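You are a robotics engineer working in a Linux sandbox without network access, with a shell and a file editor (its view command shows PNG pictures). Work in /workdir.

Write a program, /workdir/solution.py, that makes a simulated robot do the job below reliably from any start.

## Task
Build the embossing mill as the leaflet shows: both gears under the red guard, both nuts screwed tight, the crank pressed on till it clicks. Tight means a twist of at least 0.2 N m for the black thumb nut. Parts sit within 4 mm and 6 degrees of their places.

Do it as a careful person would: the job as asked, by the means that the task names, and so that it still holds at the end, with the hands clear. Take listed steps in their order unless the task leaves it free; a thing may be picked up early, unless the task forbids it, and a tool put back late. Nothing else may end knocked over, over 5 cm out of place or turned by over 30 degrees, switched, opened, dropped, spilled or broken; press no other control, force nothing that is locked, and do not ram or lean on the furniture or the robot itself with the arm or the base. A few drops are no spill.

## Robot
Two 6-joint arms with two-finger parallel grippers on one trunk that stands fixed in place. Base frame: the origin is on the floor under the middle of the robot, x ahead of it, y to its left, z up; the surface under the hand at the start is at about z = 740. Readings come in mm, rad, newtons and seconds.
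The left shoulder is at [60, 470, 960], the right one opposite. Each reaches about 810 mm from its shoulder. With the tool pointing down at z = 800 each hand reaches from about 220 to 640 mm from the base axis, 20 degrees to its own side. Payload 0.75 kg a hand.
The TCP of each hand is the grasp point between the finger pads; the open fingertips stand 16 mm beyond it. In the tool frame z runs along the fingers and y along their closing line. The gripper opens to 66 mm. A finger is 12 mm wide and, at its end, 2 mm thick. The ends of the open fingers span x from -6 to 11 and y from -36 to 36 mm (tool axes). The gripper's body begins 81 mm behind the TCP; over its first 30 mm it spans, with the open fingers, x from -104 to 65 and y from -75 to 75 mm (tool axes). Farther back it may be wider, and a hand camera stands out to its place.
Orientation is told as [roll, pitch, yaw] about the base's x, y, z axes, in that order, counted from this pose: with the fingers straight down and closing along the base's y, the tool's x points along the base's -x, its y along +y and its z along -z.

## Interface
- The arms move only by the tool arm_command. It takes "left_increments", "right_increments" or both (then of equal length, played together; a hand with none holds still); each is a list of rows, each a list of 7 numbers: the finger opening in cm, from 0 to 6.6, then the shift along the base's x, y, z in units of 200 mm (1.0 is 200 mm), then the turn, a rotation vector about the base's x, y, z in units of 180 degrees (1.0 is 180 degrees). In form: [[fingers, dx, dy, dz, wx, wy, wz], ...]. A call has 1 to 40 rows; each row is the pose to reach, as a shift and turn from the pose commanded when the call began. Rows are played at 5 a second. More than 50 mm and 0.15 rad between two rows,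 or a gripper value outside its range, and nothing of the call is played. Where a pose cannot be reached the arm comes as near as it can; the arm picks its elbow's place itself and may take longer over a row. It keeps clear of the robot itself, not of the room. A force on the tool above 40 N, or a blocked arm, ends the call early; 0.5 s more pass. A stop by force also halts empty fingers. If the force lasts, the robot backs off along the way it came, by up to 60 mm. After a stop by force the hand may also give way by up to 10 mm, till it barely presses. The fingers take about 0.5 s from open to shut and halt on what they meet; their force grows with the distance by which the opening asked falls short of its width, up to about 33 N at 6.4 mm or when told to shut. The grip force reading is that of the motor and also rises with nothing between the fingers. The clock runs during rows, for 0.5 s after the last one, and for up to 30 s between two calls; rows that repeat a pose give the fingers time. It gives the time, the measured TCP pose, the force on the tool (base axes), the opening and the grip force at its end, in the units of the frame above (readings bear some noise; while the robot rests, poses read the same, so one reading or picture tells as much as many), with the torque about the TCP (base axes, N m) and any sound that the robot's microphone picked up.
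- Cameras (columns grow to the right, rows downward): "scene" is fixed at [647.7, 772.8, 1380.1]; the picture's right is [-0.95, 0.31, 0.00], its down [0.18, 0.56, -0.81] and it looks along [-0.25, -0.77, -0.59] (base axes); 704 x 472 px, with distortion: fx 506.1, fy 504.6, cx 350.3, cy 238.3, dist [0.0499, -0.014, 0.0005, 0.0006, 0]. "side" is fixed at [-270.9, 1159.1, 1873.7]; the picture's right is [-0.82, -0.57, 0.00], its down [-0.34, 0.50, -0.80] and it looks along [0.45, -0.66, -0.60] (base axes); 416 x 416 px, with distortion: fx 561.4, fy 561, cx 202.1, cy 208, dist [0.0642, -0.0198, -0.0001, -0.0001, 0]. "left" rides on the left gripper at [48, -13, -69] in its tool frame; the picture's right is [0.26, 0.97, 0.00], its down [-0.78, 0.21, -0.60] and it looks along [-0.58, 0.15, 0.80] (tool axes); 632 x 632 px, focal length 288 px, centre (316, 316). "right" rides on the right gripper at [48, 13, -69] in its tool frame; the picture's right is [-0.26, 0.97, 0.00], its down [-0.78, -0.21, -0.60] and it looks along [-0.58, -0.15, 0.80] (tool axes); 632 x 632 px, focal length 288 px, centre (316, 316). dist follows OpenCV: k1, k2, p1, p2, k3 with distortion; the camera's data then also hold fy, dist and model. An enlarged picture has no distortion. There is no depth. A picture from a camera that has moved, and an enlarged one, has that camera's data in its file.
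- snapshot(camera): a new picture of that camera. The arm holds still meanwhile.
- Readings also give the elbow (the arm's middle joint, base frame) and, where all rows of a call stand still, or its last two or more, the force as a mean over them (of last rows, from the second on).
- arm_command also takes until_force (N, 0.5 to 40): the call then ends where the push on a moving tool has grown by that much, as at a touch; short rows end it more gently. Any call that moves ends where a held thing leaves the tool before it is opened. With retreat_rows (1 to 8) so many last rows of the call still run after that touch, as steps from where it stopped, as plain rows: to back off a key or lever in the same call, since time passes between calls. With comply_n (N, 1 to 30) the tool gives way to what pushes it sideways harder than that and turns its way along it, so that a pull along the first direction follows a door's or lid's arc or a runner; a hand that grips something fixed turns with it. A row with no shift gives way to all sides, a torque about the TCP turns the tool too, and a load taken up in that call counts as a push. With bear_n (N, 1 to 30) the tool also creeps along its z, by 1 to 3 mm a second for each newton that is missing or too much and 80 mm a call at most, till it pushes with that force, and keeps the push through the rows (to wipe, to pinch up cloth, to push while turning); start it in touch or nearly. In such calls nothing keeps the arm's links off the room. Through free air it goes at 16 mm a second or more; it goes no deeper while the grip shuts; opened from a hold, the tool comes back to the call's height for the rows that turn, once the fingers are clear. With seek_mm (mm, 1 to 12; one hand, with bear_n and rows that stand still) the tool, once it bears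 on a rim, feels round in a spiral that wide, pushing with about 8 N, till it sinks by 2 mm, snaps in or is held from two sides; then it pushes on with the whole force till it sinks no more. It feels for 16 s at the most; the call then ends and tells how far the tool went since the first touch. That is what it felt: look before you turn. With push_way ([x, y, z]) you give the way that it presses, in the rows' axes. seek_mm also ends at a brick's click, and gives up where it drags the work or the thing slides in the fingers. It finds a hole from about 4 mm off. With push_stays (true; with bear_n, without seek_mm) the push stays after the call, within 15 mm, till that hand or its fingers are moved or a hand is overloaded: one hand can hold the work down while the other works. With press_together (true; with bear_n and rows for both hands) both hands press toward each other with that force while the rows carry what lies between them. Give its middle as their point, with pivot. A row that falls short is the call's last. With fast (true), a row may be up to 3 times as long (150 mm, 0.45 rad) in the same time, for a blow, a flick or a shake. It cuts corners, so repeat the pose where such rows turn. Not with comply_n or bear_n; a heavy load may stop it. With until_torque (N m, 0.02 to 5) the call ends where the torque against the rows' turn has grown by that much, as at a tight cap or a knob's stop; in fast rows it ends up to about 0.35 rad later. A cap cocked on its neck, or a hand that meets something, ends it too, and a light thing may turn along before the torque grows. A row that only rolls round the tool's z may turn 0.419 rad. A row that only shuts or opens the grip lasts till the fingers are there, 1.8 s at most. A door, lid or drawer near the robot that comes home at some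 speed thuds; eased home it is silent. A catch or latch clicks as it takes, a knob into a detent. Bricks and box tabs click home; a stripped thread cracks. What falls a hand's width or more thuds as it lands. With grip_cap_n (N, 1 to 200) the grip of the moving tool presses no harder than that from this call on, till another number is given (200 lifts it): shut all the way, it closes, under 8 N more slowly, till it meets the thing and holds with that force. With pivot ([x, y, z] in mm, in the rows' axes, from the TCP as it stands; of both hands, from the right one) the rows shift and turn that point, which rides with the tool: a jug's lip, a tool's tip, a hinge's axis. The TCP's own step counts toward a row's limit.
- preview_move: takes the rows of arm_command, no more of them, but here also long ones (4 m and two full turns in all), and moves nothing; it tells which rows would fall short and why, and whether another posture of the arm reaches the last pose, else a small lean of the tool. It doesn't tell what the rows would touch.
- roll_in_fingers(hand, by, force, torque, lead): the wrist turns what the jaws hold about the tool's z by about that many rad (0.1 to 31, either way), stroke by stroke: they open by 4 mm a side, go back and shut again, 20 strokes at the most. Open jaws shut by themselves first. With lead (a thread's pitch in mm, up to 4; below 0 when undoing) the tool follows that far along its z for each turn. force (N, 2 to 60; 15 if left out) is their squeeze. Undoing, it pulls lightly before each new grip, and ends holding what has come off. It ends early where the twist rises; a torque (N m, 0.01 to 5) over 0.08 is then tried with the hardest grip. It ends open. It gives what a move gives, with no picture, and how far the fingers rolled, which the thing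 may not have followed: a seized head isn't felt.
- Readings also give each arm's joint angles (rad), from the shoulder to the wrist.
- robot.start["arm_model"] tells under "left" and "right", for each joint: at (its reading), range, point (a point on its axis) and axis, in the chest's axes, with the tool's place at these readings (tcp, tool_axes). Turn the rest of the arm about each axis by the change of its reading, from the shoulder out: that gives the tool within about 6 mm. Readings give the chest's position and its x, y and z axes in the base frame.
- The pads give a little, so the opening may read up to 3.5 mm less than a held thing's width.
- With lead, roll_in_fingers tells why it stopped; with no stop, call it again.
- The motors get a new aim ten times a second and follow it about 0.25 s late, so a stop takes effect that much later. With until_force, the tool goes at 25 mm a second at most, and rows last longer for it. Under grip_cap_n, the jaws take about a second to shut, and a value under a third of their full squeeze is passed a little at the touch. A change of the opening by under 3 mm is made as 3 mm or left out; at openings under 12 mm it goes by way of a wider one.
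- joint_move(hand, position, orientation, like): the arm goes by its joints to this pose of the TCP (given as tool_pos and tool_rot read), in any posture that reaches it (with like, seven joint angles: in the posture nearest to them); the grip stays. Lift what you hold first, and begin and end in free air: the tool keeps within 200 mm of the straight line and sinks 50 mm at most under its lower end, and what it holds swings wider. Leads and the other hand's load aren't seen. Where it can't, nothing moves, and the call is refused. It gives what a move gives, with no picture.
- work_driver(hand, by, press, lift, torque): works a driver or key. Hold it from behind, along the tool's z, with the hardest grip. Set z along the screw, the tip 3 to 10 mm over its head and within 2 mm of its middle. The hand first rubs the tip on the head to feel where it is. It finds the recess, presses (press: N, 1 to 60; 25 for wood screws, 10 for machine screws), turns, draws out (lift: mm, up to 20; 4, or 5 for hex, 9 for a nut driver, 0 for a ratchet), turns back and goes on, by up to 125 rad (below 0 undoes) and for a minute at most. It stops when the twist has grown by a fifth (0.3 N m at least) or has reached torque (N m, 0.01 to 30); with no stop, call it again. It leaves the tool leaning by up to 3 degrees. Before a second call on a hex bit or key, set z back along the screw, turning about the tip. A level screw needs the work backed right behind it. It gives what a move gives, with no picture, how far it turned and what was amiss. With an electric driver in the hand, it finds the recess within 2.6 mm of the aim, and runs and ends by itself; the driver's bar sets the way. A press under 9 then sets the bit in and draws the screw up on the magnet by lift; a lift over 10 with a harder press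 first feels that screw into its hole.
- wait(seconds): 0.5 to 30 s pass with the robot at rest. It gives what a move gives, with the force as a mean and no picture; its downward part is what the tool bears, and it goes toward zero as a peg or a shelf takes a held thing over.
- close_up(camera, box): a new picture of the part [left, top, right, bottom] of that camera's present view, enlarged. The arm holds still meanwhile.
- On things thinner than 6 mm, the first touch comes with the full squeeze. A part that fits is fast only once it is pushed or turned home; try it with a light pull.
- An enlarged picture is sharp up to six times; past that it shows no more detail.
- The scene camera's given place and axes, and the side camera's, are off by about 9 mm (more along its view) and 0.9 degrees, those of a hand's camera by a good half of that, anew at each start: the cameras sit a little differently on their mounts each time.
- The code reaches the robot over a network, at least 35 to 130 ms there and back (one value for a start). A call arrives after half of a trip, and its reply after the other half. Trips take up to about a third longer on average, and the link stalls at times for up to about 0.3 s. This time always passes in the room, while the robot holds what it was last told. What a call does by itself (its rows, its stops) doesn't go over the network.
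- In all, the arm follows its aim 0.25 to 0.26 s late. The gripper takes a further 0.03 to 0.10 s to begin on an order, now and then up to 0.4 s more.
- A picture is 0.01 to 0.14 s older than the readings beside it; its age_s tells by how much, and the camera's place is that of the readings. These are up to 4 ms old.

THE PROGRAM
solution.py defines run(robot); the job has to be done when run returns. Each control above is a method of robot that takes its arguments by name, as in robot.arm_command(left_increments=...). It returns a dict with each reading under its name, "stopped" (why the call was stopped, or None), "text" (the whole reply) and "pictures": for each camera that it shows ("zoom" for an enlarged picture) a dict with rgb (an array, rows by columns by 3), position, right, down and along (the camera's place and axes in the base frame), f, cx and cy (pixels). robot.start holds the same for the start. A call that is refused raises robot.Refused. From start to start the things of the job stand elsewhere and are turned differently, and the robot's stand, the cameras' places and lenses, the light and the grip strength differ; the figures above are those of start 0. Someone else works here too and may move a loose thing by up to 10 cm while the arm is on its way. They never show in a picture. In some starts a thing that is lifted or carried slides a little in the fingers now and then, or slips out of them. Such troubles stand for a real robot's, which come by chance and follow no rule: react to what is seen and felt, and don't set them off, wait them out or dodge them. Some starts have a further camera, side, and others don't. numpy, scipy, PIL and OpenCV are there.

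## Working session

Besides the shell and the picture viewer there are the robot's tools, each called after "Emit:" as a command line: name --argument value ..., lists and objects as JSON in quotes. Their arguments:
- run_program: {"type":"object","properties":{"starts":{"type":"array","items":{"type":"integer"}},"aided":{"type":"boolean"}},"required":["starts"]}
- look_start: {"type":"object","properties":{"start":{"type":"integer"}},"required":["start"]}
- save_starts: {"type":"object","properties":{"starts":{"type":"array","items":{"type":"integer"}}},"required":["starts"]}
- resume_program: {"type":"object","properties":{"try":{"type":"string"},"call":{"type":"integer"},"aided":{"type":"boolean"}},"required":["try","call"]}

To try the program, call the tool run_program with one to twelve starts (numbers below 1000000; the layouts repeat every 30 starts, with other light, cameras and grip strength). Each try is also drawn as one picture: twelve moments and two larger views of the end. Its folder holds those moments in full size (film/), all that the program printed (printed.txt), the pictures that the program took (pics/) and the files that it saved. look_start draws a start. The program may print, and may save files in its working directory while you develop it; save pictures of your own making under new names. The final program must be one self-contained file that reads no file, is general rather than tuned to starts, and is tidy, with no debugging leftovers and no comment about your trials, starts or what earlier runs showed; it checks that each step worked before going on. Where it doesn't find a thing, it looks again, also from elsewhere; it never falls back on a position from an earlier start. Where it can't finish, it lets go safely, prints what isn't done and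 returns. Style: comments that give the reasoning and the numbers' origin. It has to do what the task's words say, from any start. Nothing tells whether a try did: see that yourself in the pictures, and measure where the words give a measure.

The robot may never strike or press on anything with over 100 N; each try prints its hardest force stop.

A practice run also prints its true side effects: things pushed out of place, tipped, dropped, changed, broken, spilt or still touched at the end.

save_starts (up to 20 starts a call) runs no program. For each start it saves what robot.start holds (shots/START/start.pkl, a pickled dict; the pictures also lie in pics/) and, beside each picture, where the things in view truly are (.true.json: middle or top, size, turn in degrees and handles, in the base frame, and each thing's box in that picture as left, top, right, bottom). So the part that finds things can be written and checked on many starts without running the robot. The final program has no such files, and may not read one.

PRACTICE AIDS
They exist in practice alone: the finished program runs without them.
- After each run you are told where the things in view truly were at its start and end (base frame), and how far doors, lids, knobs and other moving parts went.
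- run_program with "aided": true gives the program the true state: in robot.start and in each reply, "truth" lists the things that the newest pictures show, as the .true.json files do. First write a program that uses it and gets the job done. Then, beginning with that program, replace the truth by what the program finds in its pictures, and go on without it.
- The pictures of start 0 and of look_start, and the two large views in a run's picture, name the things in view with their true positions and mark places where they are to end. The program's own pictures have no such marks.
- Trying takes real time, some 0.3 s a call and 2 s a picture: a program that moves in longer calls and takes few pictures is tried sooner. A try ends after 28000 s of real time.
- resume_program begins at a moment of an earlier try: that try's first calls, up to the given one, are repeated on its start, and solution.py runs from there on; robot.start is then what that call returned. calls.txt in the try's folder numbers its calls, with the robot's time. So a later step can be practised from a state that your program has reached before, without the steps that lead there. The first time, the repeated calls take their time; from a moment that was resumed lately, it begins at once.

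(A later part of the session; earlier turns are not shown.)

```bash
cd /workdir; ls; ls src dev; wc -l src/*.py dev/x_*.py
```

```text
dev
pics
runs
shots
solution.py
src
start0
dev:
__pycache__
build.py
cal1.py
cal2.py
cal3.py
cal4.py
cal5.py
cal6.py
cal7.py
cal8.py
ekf1.py
fb.py
fb2.py
fb3.py
ff.py
ff2.py
fitshape.py
fp.py
fp2.py
kin.py
lib.py
mock.py
mont.py
ortho.py
pl1.py
pl2.py
st1.py
t1.py
t2.py
t3.py
tab.py
x_asm1.py
x_cal.py
x_common.py
x_drag.py
x_step.py

src:
a_geometry.py
b_shapes.py
c_models.py
d_vision.py
e_arm.py
f_calibration.py
g_kinds.py
h_room.py
i_planning.py
j_seeing.py
k_dragging.py
l_hands.py
  106 src/a_geometry.py
  156 src/b_shapes.py
   98 src/c_models.py
  164 src/d_vision.py
  204 src/e_arm.py
  119 src/f_calibration.py
  144 src/g_kinds.py
  100 src/h_room.py
  142 src/i_planning.py
   56 src/j_seeing.py
   70 src/k_dragging.py
  219 src/l_hands.py
   37 dev/x_asm1.py
   43 dev/x_cal.py
   82 dev/x_common.py
   33 dev/x_drag.py
   24 dev/x_step.py
 1797 total
```

```bash
cd /workdir; cat src/a_geometry.py src/b_shapes.py src/c_models.py
```

```text
import itertools

import cv2
import numpy as np
from scipy.spatial.transform import Rotation

cv2.setNumThreads(1)

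# ----------------------------------------------------------------------------------------
# Poses. All lengths are mm, all angles rad. A pose is a 4 x 4 matrix; a small change of a
# pose is six numbers (shift, then turn about the pose's own origin) in the outer frame's axes.
# ----------------------------------------------------------------------------------------

DEG = np.pi / 180
TABLE_Z = 740.0
UP = np.array([0.0, 0.0, 1.0])


def rot_x(a):
    c, s = np.cos(a), np.sin(a)
    return np.array([[1, 0, 0], [0, c, -s], [0, s, c]])


def rot_y(a):
    c, s = np.cos(a), np.sin(a)
    return np.array([[c, 0, s], [0, 1, 0], [-s, 0, c]])


def rot_z(a):
    c, s = np.cos(a), np.sin(a)
    return np.array([[c, -s, 0], [s, c, 0], [0, 0, 1]])


def rot_exp(w):
    return cv2.Rodrigues(np.asarray(w, float))[0]


def rot_log(R):
    return Rotation.from_matrix(R).as_rotvec()


def pose(p=(0, 0, 0), R=None):
    T = np.eye(4)
    T[:3, 3] = p
    if R is not None:
        T[:3, :3] = R
    return T


def inv(T):
    return pose(-T[:3, :3].T @ T[:3, 3], T[:3, :3].T)


def apply(T, P):
    return np.asarray(P, float) @ T[:3, :3].T + T[:3, 3]


def apply_each(poses, point):
    return poses[..., :3, :3] @ np.asarray(point, float) + poses[..., :3, 3]


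def nudge(T, d):
    return pose(T[:3, 3] + d[:3], rot_exp(d[3:]) @ T[:3, :3])


def shifted(T, d):
    return pose(T[:3, 3] + d, T[:3, :3])


def change(A, B):
    """The six numbers that take pose A to pose B."""
    return np.r_[B[:3, 3] - A[:3, 3], rot_log(B[:3, :3] @ A[:3, :3].T)]


def norm(v):
    return float(np.linalg.norm(v))


def unit(v):
    v = np.asarray(v, float)
    return v / np.maximum(np.linalg.norm(v, axis=-1, keepdims=True), 1e-12)


def skew(v):
    return np.array([[0, -v[2], v[1]], [v[2], 0, -v[0]], [-v[1], v[0], 0]])


def wrap(a):
    return (a + np.pi) % (2 * np.pi) - np.pi


def spread(mm, deg):
    """Covariance of a pose from standard deviations (one number or one for each axis)."""
    return np.diag(np.r_[np.broadcast_to(mm, 3), np.broadcast_to(deg, 3) * DEG] ** 2)


def carry(arm):
    """Maps a small change of one pose to that of a pose fixed to it, `arm` away."""
    A = np.eye(6)
    A[:3, 3:] = -skew(arm)
    return A


def turned(R):
    """Maps a small change of a pose into axes turned by R."""
    return np.kron(np.eye(2), R)
# ----------------------------------------------------------------------------------------
# Shapes. A thing is a union of convex solids less some convex cuts. The same shape gives the
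# edges that are looked for in pictures, hides what lies behind it, and keeps the hands away.
# ----------------------------------------------------------------------------------------

class Solid:
    """The convex body between two matching polygons."""

    def __init__(self, first, second, edges=True):
        self.corners = np.vstack([first, second]).astype(float)
        self.edges = edges
        a, b = np.split(self.corners, 2)
        a2, b2 = np.roll(a, -1, 0), np.roll(b, -1, 0)
        normals = unit(np.vstack([np.cross(b2 - a, b - a2), np.cross(a, a2).sum(0), np.cross(b, b2).sum(0)]))
        middles = np.vstack([(a + a2 + b + b2) / 4, a.mean(0), b.mean(0)])
        self.normals = normals * np.sign(((middles - self.corners.mean(0)) * normals).sum(1))[:, None]
        self.offsets = (self.corners @ self.normals.T).max(0)

    def edge_list(self):
        """(corner, corner, face, face) for each edge."""
        k = len(self.corners) // 2
        for i in range(k):
            j = (i + 1) % k
            yield from ((i, j, i, k), (k + i, k + j, i, k + 1), (j, k + j, i, j))


def prism(outline, axis, low, high, edges=True):
    """The outline, given in the two other axes in rising order, drawn out along `axis`."""
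    outline = np.asarray(outline, float)
    return Solid(np.insert(outline, axis, low, 1), np.insert(outline, axis, high, 1), edges)


def box(x, y, z, edges=True):
    return prism([(x[0], y[0]), (x[1], y[0]), (x[1], y[1]), (x[0], y[1])], 2, *z, edges)


def circle(r, centre=(0, 0), sides=24, first=0.0, last=None):
    if last is None:
        a = np.arange(sides) * 2 * np.pi / sides
    else:
        a = np.linspace(first, last, sides + 1)
    return np.c_[np.cos(a), np.sin(a)] * r + centre


def cone(r_low, r_high, axis, low, high, centre=(0, 0), sides=24):
    return Solid(np.insert(circle(r_low, centre, sides), axis, low, 1),
                 np.insert(circle(r_high, centre, sides), axis, high, 1))


def rounded(x, y, r):
    corners = ((x[1] - r, y[1] - r), (x[0] + r, y[1] - r), (x[0] + r, y[0] + r), (x[1] - r, y[0] + r))
    return np.vstack([circle(r, c, 4, i * np.pi / 2, (i + 1) * np.pi / 2) for i, c in enumerate(corners)])


class Shape:
    def __init__(self, solids, cuts=(), step=2.5):
        self.solids, self.cuts = list(solids), list(cuts)
        bodies = self.solids + self.cuts
        self.normals = np.vstack([s.normals for s in bodies]).astype(np.float32)
        self.offsets = np.concatenate([s.offsets for s in bodies]).astype(np.float32)
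        self.starts = np.cumsum([0] + [len(s.offsets) for s in bodies])[:-1]
        self.corners = np.vstack([s.corners for s in self.solids])
        self.low, self.high = self.corners.min(0), self.corners.max(0)
        self.middle = (self.low + self.high) / 2
        self.radius = np.linalg.norm(self.corners - self.middle, axis=1).max()
        self._sample_edges(bodies, step)
        self._sample_skin()

    def distance(self, P):
        """How far points lie outside the shape (below 0: inside); too small off its corners."""
        d = np.maximum.reduceat(self.normals @ P.T.astype(np.float32) - self.offsets[:, None], self.starts)
        n = len(self.solids)
        out = d[:n].min(0)
        return np.maximum(out, -d[n:].min(0)) if self.cuts else out

    def hides(self, P, eye, grow=0.0):
        """Which of the points cannot be seen from `eye` for this shape, made `grow` thicker."""
        at = self.normals @ P.T.astype(np.float32) - self.offsets[:, None] - np.float32(grow)
        rate = self.normals @ (eye - P).T.astype(np.float32)
        rate[rate == 0] = 1e-9
        t = -at / rate
        enter = np.maximum.reduceat(np.where(rate < 0, t, 0), self.starts).clip(0, None)
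        leave = np.minimum.reduceat(np.where(rate > 0, t, 1), self.starts).clip(None, 1)
        n = len(self.solids)
        hit = enter[:n] < leave[:n]
        for c in range(n, len(self.starts)):
            hit &= ~((enter[c] <= enter[:n] + 1e-3) & (leave[c] >= leave[:n] - 1e-3))
        return hit.any(0)

    def _sample_edges(self, bodies, step):
        ends, share, faces = [], [], []
        first = 0
        for body in bodies:
            owed = 0.5
            for i, j, f, g in body.edge_list() if body.edges else ():
                length = norm(body.corners[i] - body.corners[j]) / step
                n = int(length + owed) if length < 1 else round(length)
                owed = (length + owed) % 1 if length < 1 else owed
                for k in range(n):
                    ends.append((first + i, first + j))
                    share.append((k + 0.5) / n)
                    faces.append((body.normals[f], body.normals[g]))
            first += len(body.corners)
        ends, share = np.array(ends, int).reshape(-1, 2), np.array(share)[:, None]
        faces = np.array(faces).reshape(-1, 2, 3)
        corners = np.vstack([s.corners for s in bodies])
        a, b = corners[ends[:, 0]], corners[ends[:, 1]]
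        P, along = a + (b - a) * share, unit(b - a)
        # A small ring round each sample tells a real edge from a seam between two solids.
        angle = (np.arange(16) + 0.37) * np.pi / 8
        ring = (faces[:, 0, None] * np.cos(angle)[:, None]
                + np.cross(along, faces[:, 0])[:, None] * np.sin(angle)[:, None])
        free = np.array([self.distance(P + 0.3 * ring[:, k]) > 0 for k in range(16)]).T
        count = free.sum(1)
        smooth = (faces[:, 0] * faces[:, 1]).sum(1) > np.cos(32 * DEG)
        keep = np.where(smooth, count >= 8, (count >= 2) & (count <= 14) & (abs(count - 8) >= 2))
        self.points, self.along, self.faces = P[keep], along[keep], faces[keep]
        self.smooth, self.convex = smooth[keep], count[keep] > 8
        self.outward = unit((ring * free[..., None]).sum(1))[keep]
        self.ends, self.share = ends[keep], share[keep]

    def _sample_skin(self):
        """Points on the surface, about 5 mm apart, for tests of clearance."""
        P = [self.corners]
        for body in self.solids:
            a, b = np.split(body.corners, 2)
            k = len(a)
            for i in range(k):
                j = (i + 1) % k
                quads = [(a[i], a[j], b[i], b[j])] + [(e[i], e[j], e.mean(0), e.mean(0)) for e in (a, b)]
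                for p, q, r, s in quads:
                    u = np.linspace(0, 1, int(max(norm(q - p), norm(s - r)) / 4) + 2)[:, None, None]
                    v = np.linspace(0, 1, int(max(norm(r - p), norm(s - q)) / 4) + 2)[None, :, None]
                    P.append(((p + (q - p) * u) * (1 - v) + (r + (s - r) * u) * v).reshape(-1, 3))
        P = np.vstack(P)
        P = P[np.sort(np.unique(np.floor(P / 5 + 0.13), axis=0, return_index=True)[1])]
        self.skin = P[np.abs(self.distance(P)) < 0.3]

    def visible_edges(self, eye):
        """Indices of the edge samples that show from `eye` (in the shape's own frame)."""
        facing = np.einsum('nkd,nd->nk', self.faces, eye - self.points) > 0
        index = np.flatnonzero(np.where(self.smooth, facing[:, 0] != facing[:, 1], True))
        return index[~self.hides(self.points[index] + 0.25 * self.outward[index], eye)]


class Wire:
    """Straight edges alone, all of them in view."""

    def __init__(self, segments, step=1.5):
        points = [np.linspace(a, b, int(norm(np.subtract(a, b)) / step) + 2)[1:-1] for a, b in segments]
        self.points = np.vstack(points)
        self.along = np.vstack([[unit(p[-1] - p[0])] * len(p) for p in points])
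        self.middle, self.radius = np.zeros(3), np.linalg.norm(self.points, axis=1).max()

    def visible_edges(self, eye):
        return np.arange(len(self.points))
# ----------------------------------------------------------------------------------------
# The kit and the hand. All sizes are measured from close-up pictures, to about 0.2 mm.
# The mill's frame has its origin on the table midway between the posts, x along the rollers
# toward the crank and z up. Each part's frame has the mill's axes when the part is in place.
# ----------------------------------------------------------------------------------------

POST_X, POST_TOP, SLOT_FLOOR = 44.0, 99.3, 35.4
DECK_Z, SOCKET_FLOOR = 16.7, 5.3
STUD_Y, STUD_TOP, PIN_TOP = 18.0, 115.8, 106.5


def base_shape():
    solids = [prism(rounded((-84, 64), (-72, 72), 8.3), 2, 0, DECK_Z)]
    cuts = [box((-76.1, -56.6), (-25.2, 25.2), (SOCKET_FLOOR, DECK_Z))]
    for s in (1, -1):
        x = sorted((s * 37.3, s * 50.7))
        solids.append(prism([(-33.4, DECK_Z), (33.4, DECK_Z), (23.9, SLOT_FLOOR), (-23.9, SLOT_FLOOR)], 0, *x))
        cuts.append(box((-12, 12), sorted((s * 42.9, s * 57.0)), (SOCKET_FLOOR, DECK_Z)))
        for t in (1, -1):
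            post = [(11.5, SLOT_FLOOR), (23.9, SLOT_FLOOR), (23.9, 98), (22.9, POST_TOP), (12.5, POST_TOP), (11.5, 98)]
            solids.append(prism(np.multiply(post, (t, 1)), 0, *x))
            top, centre = STUD_TOP if s == t else PIN_TOP, (s * POST_X, t * STUD_Y)
            solids += [cone(2.9, 2.9, 2, POST_TOP, top - 1.8, centre, 12), cone(2.9, 2, 2, top - 1.8, top, centre, 12)]
    return Shape(solids, cuts, 3.0)


def bearing_shape(height, grooves):
    z = (-height / 2, height / 2)
    solids = [box((-7.55, 7.55), (-11, 11), z)] + [box(x, (-15, 15), z) for x in ((-10.4, -7.55), (7.55, 10.4))]
    cuts = [prism(circle(6.2, (0, 0), 10, 0, -s * np.pi) + (0, s * z[1]), 0, -10.4, 10.4) for s in grooves]
    return Shape(solids, cuts, 1.4)


def roller_shape(end):
    return Shape([cone(15, 15, 0, -31, 31, sides=32), cone(6, 6, 0, -59, -31), cone(6, 6, 0, 31, end),
                  cone(16.6, 16.6, 0, -67, -59, sides=32)], (), 2.5)


def crank_shape():
    """The origin is the bore's mouth; the arm points along -z."""
    knob = (0, -48.5)
    arm = np.vstack([circle(10, (0, 0), 8, 0, np.pi), circle(7.2, knob, 8, np.pi, 2 * np.pi)])
    return Shape([cone(10, 10, 0, 0, 17.7), prism(arm, 0, 17.7, 23.6), cone(6, 10, 0, 23.6, 29, knob),
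                  cone(10, 10, 0, 29, 56.5, knob), cone(10, 6, 0, 56.5, 62, knob)], [cone(6.2, 6.2, 0, 0, 12)], 2.0)


SHAPES = {
    'base': base_shape(),
    'bronze': bearing_shape(14, [1]),
    'spacer': bearing_shape(31, [1, -1]),
    'white': bearing_shape(18, [-1]),
    'steel': roller_shape(55),
    'brass': roller_shape(73),
    'plate': Shape([prism(rounded((-54, 54), (-25, 25), 3), 2, -4, 4)],
                   [cone(3.55, 3.55, 2, -4, 4, (s * POST_X, t * STUD_Y), 16) for s in (1, -1) for t in (1, -1)], 2.0),
    'nut': Shape([cone(12.8, 12.8, 2, -7, 6, sides=32), cone(12.8, 12, 2, 6, 7, sides=32)], (), 1.2),
    'guard': Shape([box((-9.4, 9.4), (-25, 25), (0, 99))], [box((-6.4, 9.4), (-22.1, 22.1), (0, 96.2))], 2.5),
    'table': Shape([box((-29, 29), (-22, 22), (52.8, 60)), box((-11.6, 11.6), (-6.75, 6.75), (0, 52.8))], (), 2.0),
    'crank': crank_shape(),
}

TIP_Z, TIP_X = 16.5, 2.9        # the middle of the fingertips in the tool frame
FULL_GAP = 66.0


def finger_inside(z):
    """The inner faces part toward the hand, so a flat-sided thing is pinched by the tips."""
    return 0.103 * (TIP_Z - z)


def finger_shape(side):
    def section(x_low, x_high, y_out, z):
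        y_in = finger_inside(z)
        return [(x_low, side * y_in, z), (x_high, side * y_in, z), (x_high, side * y_out, z), (x_low, side * y_out, z)]

    sections = [section(-2, 7.8, 1.2, TIP_Z), section(-20.5, 17.7, 25.5, -35), section(-25, 28, 28, -47),
                section(-26, 32, 28, -58), section(-21, 27, 28, -81)]
    return Shape([Solid(a, b) for a, b in zip(sections, sections[1:])], (), 4.0)


def finger_edges():
    """The straight edges of the open fingers' inner faces, their windows and their backs."""
    segments = []
    for side in (1, -1):
        def at(x, z, back=0.0):
            return x, side * (FULL_GAP / 2 + 0.05 + 0.014 * x + finger_inside(z) + back), z

        front, rear, window = at(7.84, TIP_Z), at(-2.03, TIP_Z), at(1.44, -1.06)
        segments += [(front, rear), (rear, at(-24.36, -46)), (front, at(16.71, -30)),
                     (at(7.84, TIP_Z, 1.11), at(16.71, -30, 18.25)), (window, at(-16.75, -52)), (window, at(9.09, -40))]
    return Wire(segments)


FINGERS = {side: finger_shape(side) for side in (1, -1)}
FINGER_EDGES = finger_edges()
# The rail, the motor and wrist, the block on the far side, and the hand camera on its stalk.
PALM = Shape([box((-24, 30), (-75, 75), (-104, -80)), box((-32, 30), (-32, 32), (-222, -104)),
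              box((-105, -32), (-24, 24), (-140, -96)), box((30, 66), (-26, 26), (-94, -66))], (), 6.0)
```

```bash
cd /workdir; cat src/d_vision.py src/e_arm.py
```

```text
# ----------------------------------------------------------------------------------------
# Pictures: fitting the edges of a shape to one picture. Poses here are in the camera's frame
# (x to the picture's right, y down, z along the view).
# ----------------------------------------------------------------------------------------

class Picture:
    """An undistorted picture with its lens data."""

    def __init__(self, rgb, f, cx, cy):
        self.rgb, self.f = rgb, float(f)
        self.centre = np.array([cx, cy]) - 0.5      # the given centre counts from a pixel's corner
        self.size = np.array(rgb.shape[1::-1])
        self._levels = {}

    def level(self, shrink):
        """The picture made smaller, in logarithms so that edges in dark parts count as well."""
        if shrink not in self._levels:
            image = self.rgb.astype(np.float32)
            if shrink > 1:
                image = cv2.resize(image, None, fx=1 / shrink, fy=1 / shrink, interpolation=cv2.INTER_AREA)
            self._levels[shrink] = np.log(cv2.GaussianBlur(image, (0, 0), 0.8 if shrink == 1 else 0.5) + 25)
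        return self._levels[shrink]

    def project(self, P):
        return P[..., :2] / np.maximum(P[..., 2:], 1.0) * self.f + self.centre

    def rays(self, uv):
        uv = (np.asarray(uv, float) - self.centre) / self.f
        return np.concatenate([uv, np.ones_like(uv[..., :1])], -1)

    def holds(self, uv, border=0):
        return ((uv >= border) & (uv <= self.size - 1 - border)).all(-1)

    def edge_strength(self, uv, normal, reach, shrink):
        """Colour change across each edge sample, at -reach to +reach small pixels from it."""
        steps = np.arange(-reach - 1, reach + 2)[None, :, None]
        line = ((uv + 0.5) / shrink - 0.5)[:, None] + normal[:, None] * steps
        side = (normal[:, ::-1] * (1.5, -1.5))[:, None]
        image = self.level(shrink)
        rows = [cv2.remap(image, (line + k * side).astype(np.float32), None, cv2.INTER_LINEAR,
                          borderMode=cv2.BORDER_REPLICATE) for k in (-1, 0, 1)]
        mean = sum(rows) / 3
        across = np.linalg.norm(mean[:, 2:] - mean[:, :-2], axis=2) / 2
        lengthwise = np.linalg.norm(rows[2] - rows[0], axis=2)[:, 1:-1] / 3
        return across, lengthwise


def outline(shape, T, picture, blockers=()):
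    """The edge samples in view: indices, points in the camera's frame, pixels and normals."""
    index = shape.visible_edges(inv(T)[:3, 3])
    P = apply(T, shape.points[index])
    keep = (P[:, 2] > 15) & picture.holds(picture.project(P), 3)
    for other, place, grow in blockers:
        if keep.any():
            back = inv(place)
            keep[keep] = ~other.hides(apply(back, P[keep]), back[:3, 3], grow)
    along = shape.along[index] @ T[:3, :3].T
    flat = along[:, :2] - P[:, :2] / P[:, 2:] * along[:, 2:]
    keep &= np.linalg.norm(flat, axis=1) > 0.2
    P, flat = P[keep], unit(flat[keep])
    return index[keep], P, picture.project(P), flat[:, ::-1] * (1, -1)


def edge_candidates(picture, uv, normal, reach, shrink):
    """The three clearest edges near each sample: offsets in pixels, and how sure each is."""
    across, lengthwise = picture.edge_strength(uv, normal, reach, shrink)
    left, mid, right = across[:, :-2], across[:, 1:-1], across[:, 2:]
    # 0.03 is the log change per pixel of wood grain and soft shadows; real edges are well above.
    sure = (mid ** 2 - 2 * lengthwise[:, 1:-1] ** 2).clip(0, None) / (mid ** 2 + 0.03 ** 2)
    sure = np.where((mid >= left) & (mid > right), sure * (0.6 + 0.4 * mid / (mid.max(1, keepdims=True) + 1e-9)), 0)
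    offset = np.arange(-reach + 1, reach) + ((left - right) / np.minimum(2 * (left - 2 * mid + right), -1e-9)).clip(-1, 1)
    best = np.argsort(-sure, axis=1)[:, :3]
    return np.take_along_axis(offset, best, 1) * shrink, np.take_along_axis(sure, best, 1)


class Fit:
    """A pose found in a picture: `info` is what the picture alone tells (inverse covariance)."""

    def __init__(self, T, info, score, count):
        self.T, self.info, self.score, self.count = T, info, score, count


def fit_edges(shape, T, picture, prior, cov, blockers=(), reach_mm=3.0):
    """Moves the shape from T till its edges lie on the picture's, held lightly to `prior`."""
    scale = picture.f / max(apply(T, shape.middle)[2], 30.0)
    held = np.linalg.inv(cov)
    finest = max(1.0, 0.12 * scale)
    sigma = max(reach_mm * scale / 2, finest)
    fit = Fit(T, np.zeros((6, 6)), 0.0, 0)
    last = 0
    while last < 2:
        last += sigma <= finest
        shrink = 4 if sigma > 10 else 2 if sigma > 4 or scale > 9 else 1
        index, P, uv, normal = outline(shape, T, picture, blockers)
        if len(index) < 8:
            return Fit(T, np.zeros((6, 6)), 0.0, 0)
        offset, sure = edge_candidates(picture, uv, normal, int(2.5 * sigma / shrink) + 3, shrink)
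        push = np.c_[normal, -(normal * P[:, :2]).sum(1) / P[:, 2]] * (picture.f / P[:, 2:])
        J = np.c_[push, np.cross(P - T[:3, 3], push)]
        start, d = change(prior, T), np.zeros(6)
        for _ in range(4):
            miss = offset - (J @ d)[:, None]
            near = sure * np.exp(-0.5 * (miss / sigma) ** 2)
            weight = near * near.max(1, keepdims=True) / (near.sum(1, keepdims=True) + 1e-9)
            # Neighbouring samples err alike, so each counts as a third of one.
            weight = weight / (3 * sigma ** 2)
            info = (J * weight.sum(1)[:, None]).T @ J
            d = np.linalg.solve(info + held, J.T @ (weight * offset).sum(1) - held @ start)
        T = nudge(T, d)
        fit = Fit(T, info, float(near.max(1).mean()), len(index))
        sigma = max(sigma * 0.6, finest)
    return fit


class EdgeMap:
    """For each pixel of a part of a picture, how well an edge of each of 12 directions fits."""

    def __init__(self, picture, centre, half, shrink):
        self.shrink = shrink
        n = int(half / shrink) + 1
        self.corner = np.round((centre + 0.5) / shrink - 0.5).astype(int) - n
        M = np.float32([[1, 0, -self.corner[0]], [0, 1, -self.corner[1]]])
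        image = cv2.warpAffine(picture.level(shrink), M, (2 * n + 1, 2 * n + 1), borderMode=cv2.BORDER_REPLICATE)
        gx, gy = (cv2.Scharr(image, -1, *d) / 32 for d in ((1, 0), (0, 1)))
        xx, yy, xy = (gx * gx).sum(2), (gy * gy).sum(2), (gx * gy).sum(2)
        angle = np.arctan2(2 * xy, xx - yy)
        energy = np.hypot(xx - yy, 2 * xy)
        crest = energy / (cv2.dilate(energy, np.ones((3, 3))) + 1e-9)
        strength = energy / (energy + 0.045 ** 2) * crest
        self.maps = np.empty((12,) + energy.shape, np.float32)
        for k in range(12):
            match = strength * np.exp(5 * (np.cos(angle - k * np.pi / 6) - 1))
            self.maps[k] = cv2.GaussianBlur(cv2.dilate(match, np.ones((2, 2))), (0, 0), 0.8)
        self.maps -= 0.5 * self.maps.mean(0)

    def scan(self, uv, normal, reach):
        """Mean fit of the samples for every shift up to `reach` small pixels."""
        cell = np.round((uv + 0.5) / self.shrink).astype(int) - self.corner - reach
        turn = np.round(np.arctan2(normal[:, 1], normal[:, 0]) * 12 / np.pi).astype(int) % 12
        windows = np.lib.stride_tricks.sliding_window_view(self.maps, (2 * reach + 1,) * 2, (1, 2))
        ok = ((cell >= 0) & (cell < windows.shape[1])).all(1)
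        return windows[turn[ok], cell[ok, 1], cell[ok, 0]].sum(0) / max(len(uv), 1)


def search(shape, guesses, picture, reach_mm, blockers=(), keep=3):
    """Slides each guessed pose over the picture; gives the best few as (match, pose)."""
    middle = np.mean([apply(T, shape.middle) for T in guesses], 0)
    scale = picture.f / max(middle[2], 30.0)
    # The shape is matched at about 25 to 50 small pixels from its middle to its rim.
    shrink = int(np.clip(round(scale * min(shape.radius / 24, 1.6)), 1, 8))
    reach = int(reach_mm * scale / shrink) + 1
    edges = EdgeMap(picture, picture.project(middle), min((1.5 * shape.radius + reach_mm + 8) * scale, 900), shrink)
    found = []
    for T in guesses:
        _, _, uv, normal = outline(shape, T, picture, blockers)
        if len(uv) < 8:
            continue
        thin = slice(None, None, len(uv) // 130 + 1)
        match = edges.scan(uv[thin], normal[thin], reach)
        v, u = np.unravel_index(match.argmax(), match.shape)
        at = apply(T, shape.middle)
        R = rot_exp(np.cross(unit(at), unit(picture.rays(picture.project(at) + np.array([u - reach, v - reach]) * shrink))))
        found.append((float(match[v, u]), pose(R=R) @ T))
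    return sorted(found, key=lambda m: -m[0])[:keep]
# ----------------------------------------------------------------------------------------
# One arm: its linkage, what its readings get wrong, and its moves.
# ----------------------------------------------------------------------------------------

REAL_JOINTS = [0, 1, 3, 4, 5, 6]            # the third of the seven readings is a fixed joint
UPPER_ARM = np.array([59.5, 0, 300.0])      # link lengths as in robot.start["arm_model"]
FOREARM, HAND_LENGTH = 300.0, 199.8
DOWN = np.diag([-1.0, 1.0, -1.0])           # the tool's axes at roll, pitch and yaw 0


class Linkage:
    def __init__(self, name, start):
        model = start['arm_model'][name]
        self.sign = -1 if name == 'left' else 1
        self.shoulder = np.add(start['chest position'], model['point'][1]).round()
        self.low, self.high = np.array(model['range'])[REAL_JOINTS].T

    def frames(self, q):
        """The tool's pose, with each joint's axis and a point on it."""
        s = self.sign
        R1 = rot_z(s * q[0])
        R2 = R1 @ rot_y(q[1])
        R3 = R2 @ rot_y(q[2])
        R4 = R3 @ rot_z(s * q[3])
        R6 = R4 @ rot_y(q[4]) @ rot_z(s * q[5])
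        elbow = self.shoulder + R2 @ UPPER_ARM
        wrist = elbow + FOREARM * R3[:, 2]
        axes = np.array([s * UP, R1[:, 1], R1[:, 1], s * R3[:, 2], R4[:, 1], s * R6[:, 2]])
        points = np.array([self.shoulder, self.shoulder, elbow, wrist, wrist, wrist])
        return pose(wrist + HAND_LENGTH * R6[:, 2], R6), axes, points

    def forward(self, q):
        return self.frames(q)[0]

    def jacobian(self, q):
        T, axes, points = self.frames(q)
        return np.c_[np.cross(axes, T[:3, 3] - points), axes].T

    def inverse(self, T):
        """Joint angles (elbow up) for one pose or a stack of them; nan where it is too far."""
        R, w = T[..., :3, :3], T[..., :3, 3] - HAND_LENGTH * T[..., :3, 2] - self.shoulder
        upper, offset = norm(UPPER_ARM), np.arctan2(UPPER_ARM[0], UPPER_ARM[2])
        cosine = ((w * w).sum(-1) - upper ** 2 - FOREARM ** 2) / (2 * upper * FOREARM)
        bend = np.arccos(np.where(abs(cosine) <= 1, cosine, np.nan))
        heading = np.arctan2(w[..., 1], w[..., 0])
        lift = (np.arctan2(np.hypot(w[..., 0], w[..., 1]), w[..., 2]) - offset
                - np.arctan2(FOREARM * np.sin(bend), upper + FOREARM * np.cos(bend)))
        pitch = lift + bend + offset
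        c, s = np.cos(heading), np.sin(heading)
        forearm = np.stack([np.stack([c * np.cos(pitch), s * np.cos(pitch), -np.sin(pitch)], -1),
                            np.stack([-s, c, 0 * c], -1),
                            np.stack([c * np.sin(pitch), s * np.sin(pitch), np.cos(pitch)], -1)], -2)
        M = forearm @ R
        return np.stack([self.sign * heading, lift, bend + offset, self.sign * np.arctan2(M[..., 1, 2], M[..., 0, 2]),
                         np.arccos(M[..., 2, 2].clip(-1, 1)), self.sign * np.arctan2(M[..., 2, 1], -M[..., 2, 0])], -1)


# The joints' springiness (N m per rad), from how far the tool gives under known pushes.
STIFFNESS = np.array([170.0, 300.0, 500.0, 100.0, 300.0, 30.0])
# What the readings get wrong, as standard deviations over many pictures of a standing thing:
# six joint zeros (rad), the shoulder's place (mm) and its lean about x and y (rad).
READING_ERRORS = np.array([0.015, 0.007, 0.007, 0.065, 0.04, 0.035, 8, 8, 2, 0.006, 0.006])
ENCODER_NOISE = 0.0006          # rad: 4096 counts a turn, read to three decimals
ROW_MM, ROW_RAD = 46.0, 0.14    # just under the limits between two rows


def read_pose(position, angles):
    return pose(position, Rotation.from_euler('xyz', angles).as_matrix() @ DOWN)


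def camera_pose(data):
    return pose(data['position'], Rotation.from_matrix(np.c_[data['right'], data['down'], data['along']]).as_matrix())


class Arm(Linkage):
    def __init__(self, robot, name):
        super().__init__(name, robot.start)
        self.robot, self.name = robot, name
        self.errors = np.zeros(11)
        self.held = self.hold = None    # the thing in the fingers, and its pose in the tool's frame
        self.resistance = np.zeros(3)   # N, a force on the tool that the next move has to overcome
        self.opening = FULL_GAP         # the opening that is asked for
        self.trim = np.zeros(6)         # what the model of the joints' lag has missed of late
        self.read(robot.start)
        self.aim = self.q - self.lag(self.q, 0)
        read = read_pose(robot.start[name + '_tool_pos'], robot.start[name + '_tool_rot'])
        self.told_mount = inv(read) @ camera_pose(robot.start['pictures'][name])
        self.told_mount[:3, 3] = (48, 13 * self.sign, -69)
        self.mount = self.told_mount

    def read(self, reply):
        self.q = np.array(reply[self.name + '_joint angles'])[REAL_JOINTS]
        self.gap = reply[self.name + '_finger_gap']
        self.force = np.array(reply[self.name + '_wrist_force'])
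        self.reply = reply
        return reply

    # --- where the hand truly is ---

    def footing(self, errors):
        R = rot_x(errors[9]) @ rot_y(errors[10])
        return pose(self.shoulder + errors[6:9] - R @ self.shoulder, R)

    def tool(self, q=None, errors=None):
        """The tool's true pose at these joint readings."""
        errors = self.errors if errors is None else errors
        return self.footing(errors) @ self.forward((self.q if q is None else q) + errors[:6])

    def solve(self, T):
        """The joint readings at which the tool truly has this pose (or these poses)."""
        q = self.inverse(inv(self.footing(self.errors)) @ T) - self.errors[:6]
        q[..., 5] = wrap(q[..., 5])
        return q

    # --- moving ---

    def lag(self, q, way):
        """Reading minus command for joints at rest after moving `way` (-1 to 1 for each).

        The numbers are fitted to free moves: a sag with the weight on each joint, and a band
        of friction that the joint has to be pulled across whenever it turns round.
        """
        T, axes, points = self.frames(q)
        elbow, wrist = points[2], points[3]
        masses = ((0.8, 0.35 * self.shoulder + 0.65 * elbow, 1), (0.73, 0.475 * elbow + 0.525 * wrist, 2),
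                  (0.715, apply(T, (-7, 0, -117)), 5))
        own = sum(np.cross(at - points, -9.81e-3 * kg * UP) * (np.arange(6) <= last)[:, None] for kg, at, last in masses)
        own = (own * axes).sum(1)
        load = self.resistance - UP * (self.held.kind.weight if self.held else 0.0)
        held = (np.cross(T[:3, 3] - points, load / 1000) * axes).sum(1)
        sag = np.array([0, 2.75 + 3.3 * own[1], 6, 13 * own[3], 0, 0]) / 1000 + held / STIFFNESS
        band = np.array([2.7, 10.2 + 1.3 * (own[1] + held[1]), 6.5, 2.5, 3.5, 3.0]) / 1000
        return sag - band * way + self.trim

    def play(self, aims, **options):
        """Sends joint commands as rows. Gives the reason of a stop, or None."""
        for first in range(0, len(aims), 40):
            start = self.forward(self.aim)
            steps = [change(start, self.forward(aim)) for aim in aims[first:first + 40]]
            rows = [[self.opening / 10, *(d[:3] / 200), *(d[3:] / np.pi)] for d in steps]
            reply = self.read(self.robot.arm_command(**{self.name + '_increments': rows}, **options))
            self.aim = aims[first:first + 40][-1]
            if reply['stopped']:
                self.aim = self.q.copy()
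                return reply['stopped']
        return None

    def row_size(self, a, b):
        """How many rows it takes at the least from one joint command to the next."""
        d = change(self.forward(a), self.forward(b))
        return max(norm(d[:3]) / ROW_MM, norm(d[3:]) / ROW_RAD)

    def follow(self, path, hold=2, fast=False, **options):
        """Goes through these joint readings, a row for each, leading each joint by its lag."""
        aims, last = [], self.q
        for q in path:
            way = ((q - last) / 0.0015).clip(-1, 1)
            aim, before = q - self.lag(q, way), aims[-1] if aims else self.aim
            n = int(self.row_size(before, aim) / (3 if fast else 1) * 1.03) + 1
            aims += [before + (aim - before) * (k + 1) / n for k in range(n)]
            last = q
        # A joint left at the edge of its band would creep on, so the command ends in the middle.
        aims += [aims[-1]] * hold + [last - self.lag(last, 0)]
        return self.play(aims, fast=fast, **options)

    def swing(self, goals, fast=False):
        """Goes by the joints through these readings, easing in and out."""
        stops = [self.q] + list(goals)
        knots = np.r_[0, np.cumsum([sum(self.row_size(a + (b - a) * t, a + (b - a) * (t + 0.25)) for t in np.arange(4) / 4)
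                                    for a, b in zip(stops, stops[1:])])]
        n = int(knots[-1] / (2.2 if fast else 0.8)) + 2
        t = np.arange(1, n + 1) / n
        along = knots[-1] * (t - 0.04 * np.sin(2 * np.pi * t))
        return self.follow(np.array([np.interp(along, knots, column) for column in np.transpose(stops)]).T, fast=fast)

    def line(self, T, step_mm=15.0, start=None):
        """Joint readings along the straight line to pose T."""
        start = self.tool() if start is None else start
        d = change(start, T)
        n = int(max(norm(d[:3]) / step_mm, norm(d[3:]) / 0.1)) + 1
        path = self.solve(np.array([nudge(start, d * (k + 1) / n) for k in range(n)]))
        path[:, 5] = self.q[5] + np.cumsum(wrap(np.diff(np.r_[self.q[5], path[:, 5]])))
        return path

    def settle(self, T, mm=0.8, tries=3):
        """Goes straight to T, and steps again till the readings are that near. Gives the miss."""
        for _ in range(tries):
            stopped = self.follow(self.line(T))
            miss = change(self.tool(), T)
            note('settle', miss[:3], miss[3:] / DEG, (self.q - self.solve(T)) * 1000, stopped or '')
            if stopped or (norm(miss[:3] * (1, 1, 0.7)) < mm and norm(miss[3:]) < 0.01 * max(mm, 1)):
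                break
        return miss

    def grip(self, opening, **options):
        self.opening = opening
        return self.play([self.aim] * 2, **options)

    def jump(self, T):
        """Lets the robot go by its own joint path to a pose as read."""
        angles = Rotation.from_matrix(T[:3, :3] @ DOWN).as_euler('xyz')
        self.aim = self.inverse(T)
        self.read(self.robot.joint_move(hand=self.name, position=list(T[:3, 3]), orientation=list(angles),
                                        like=list(np.insert(self.aim, 2, 0))))
```

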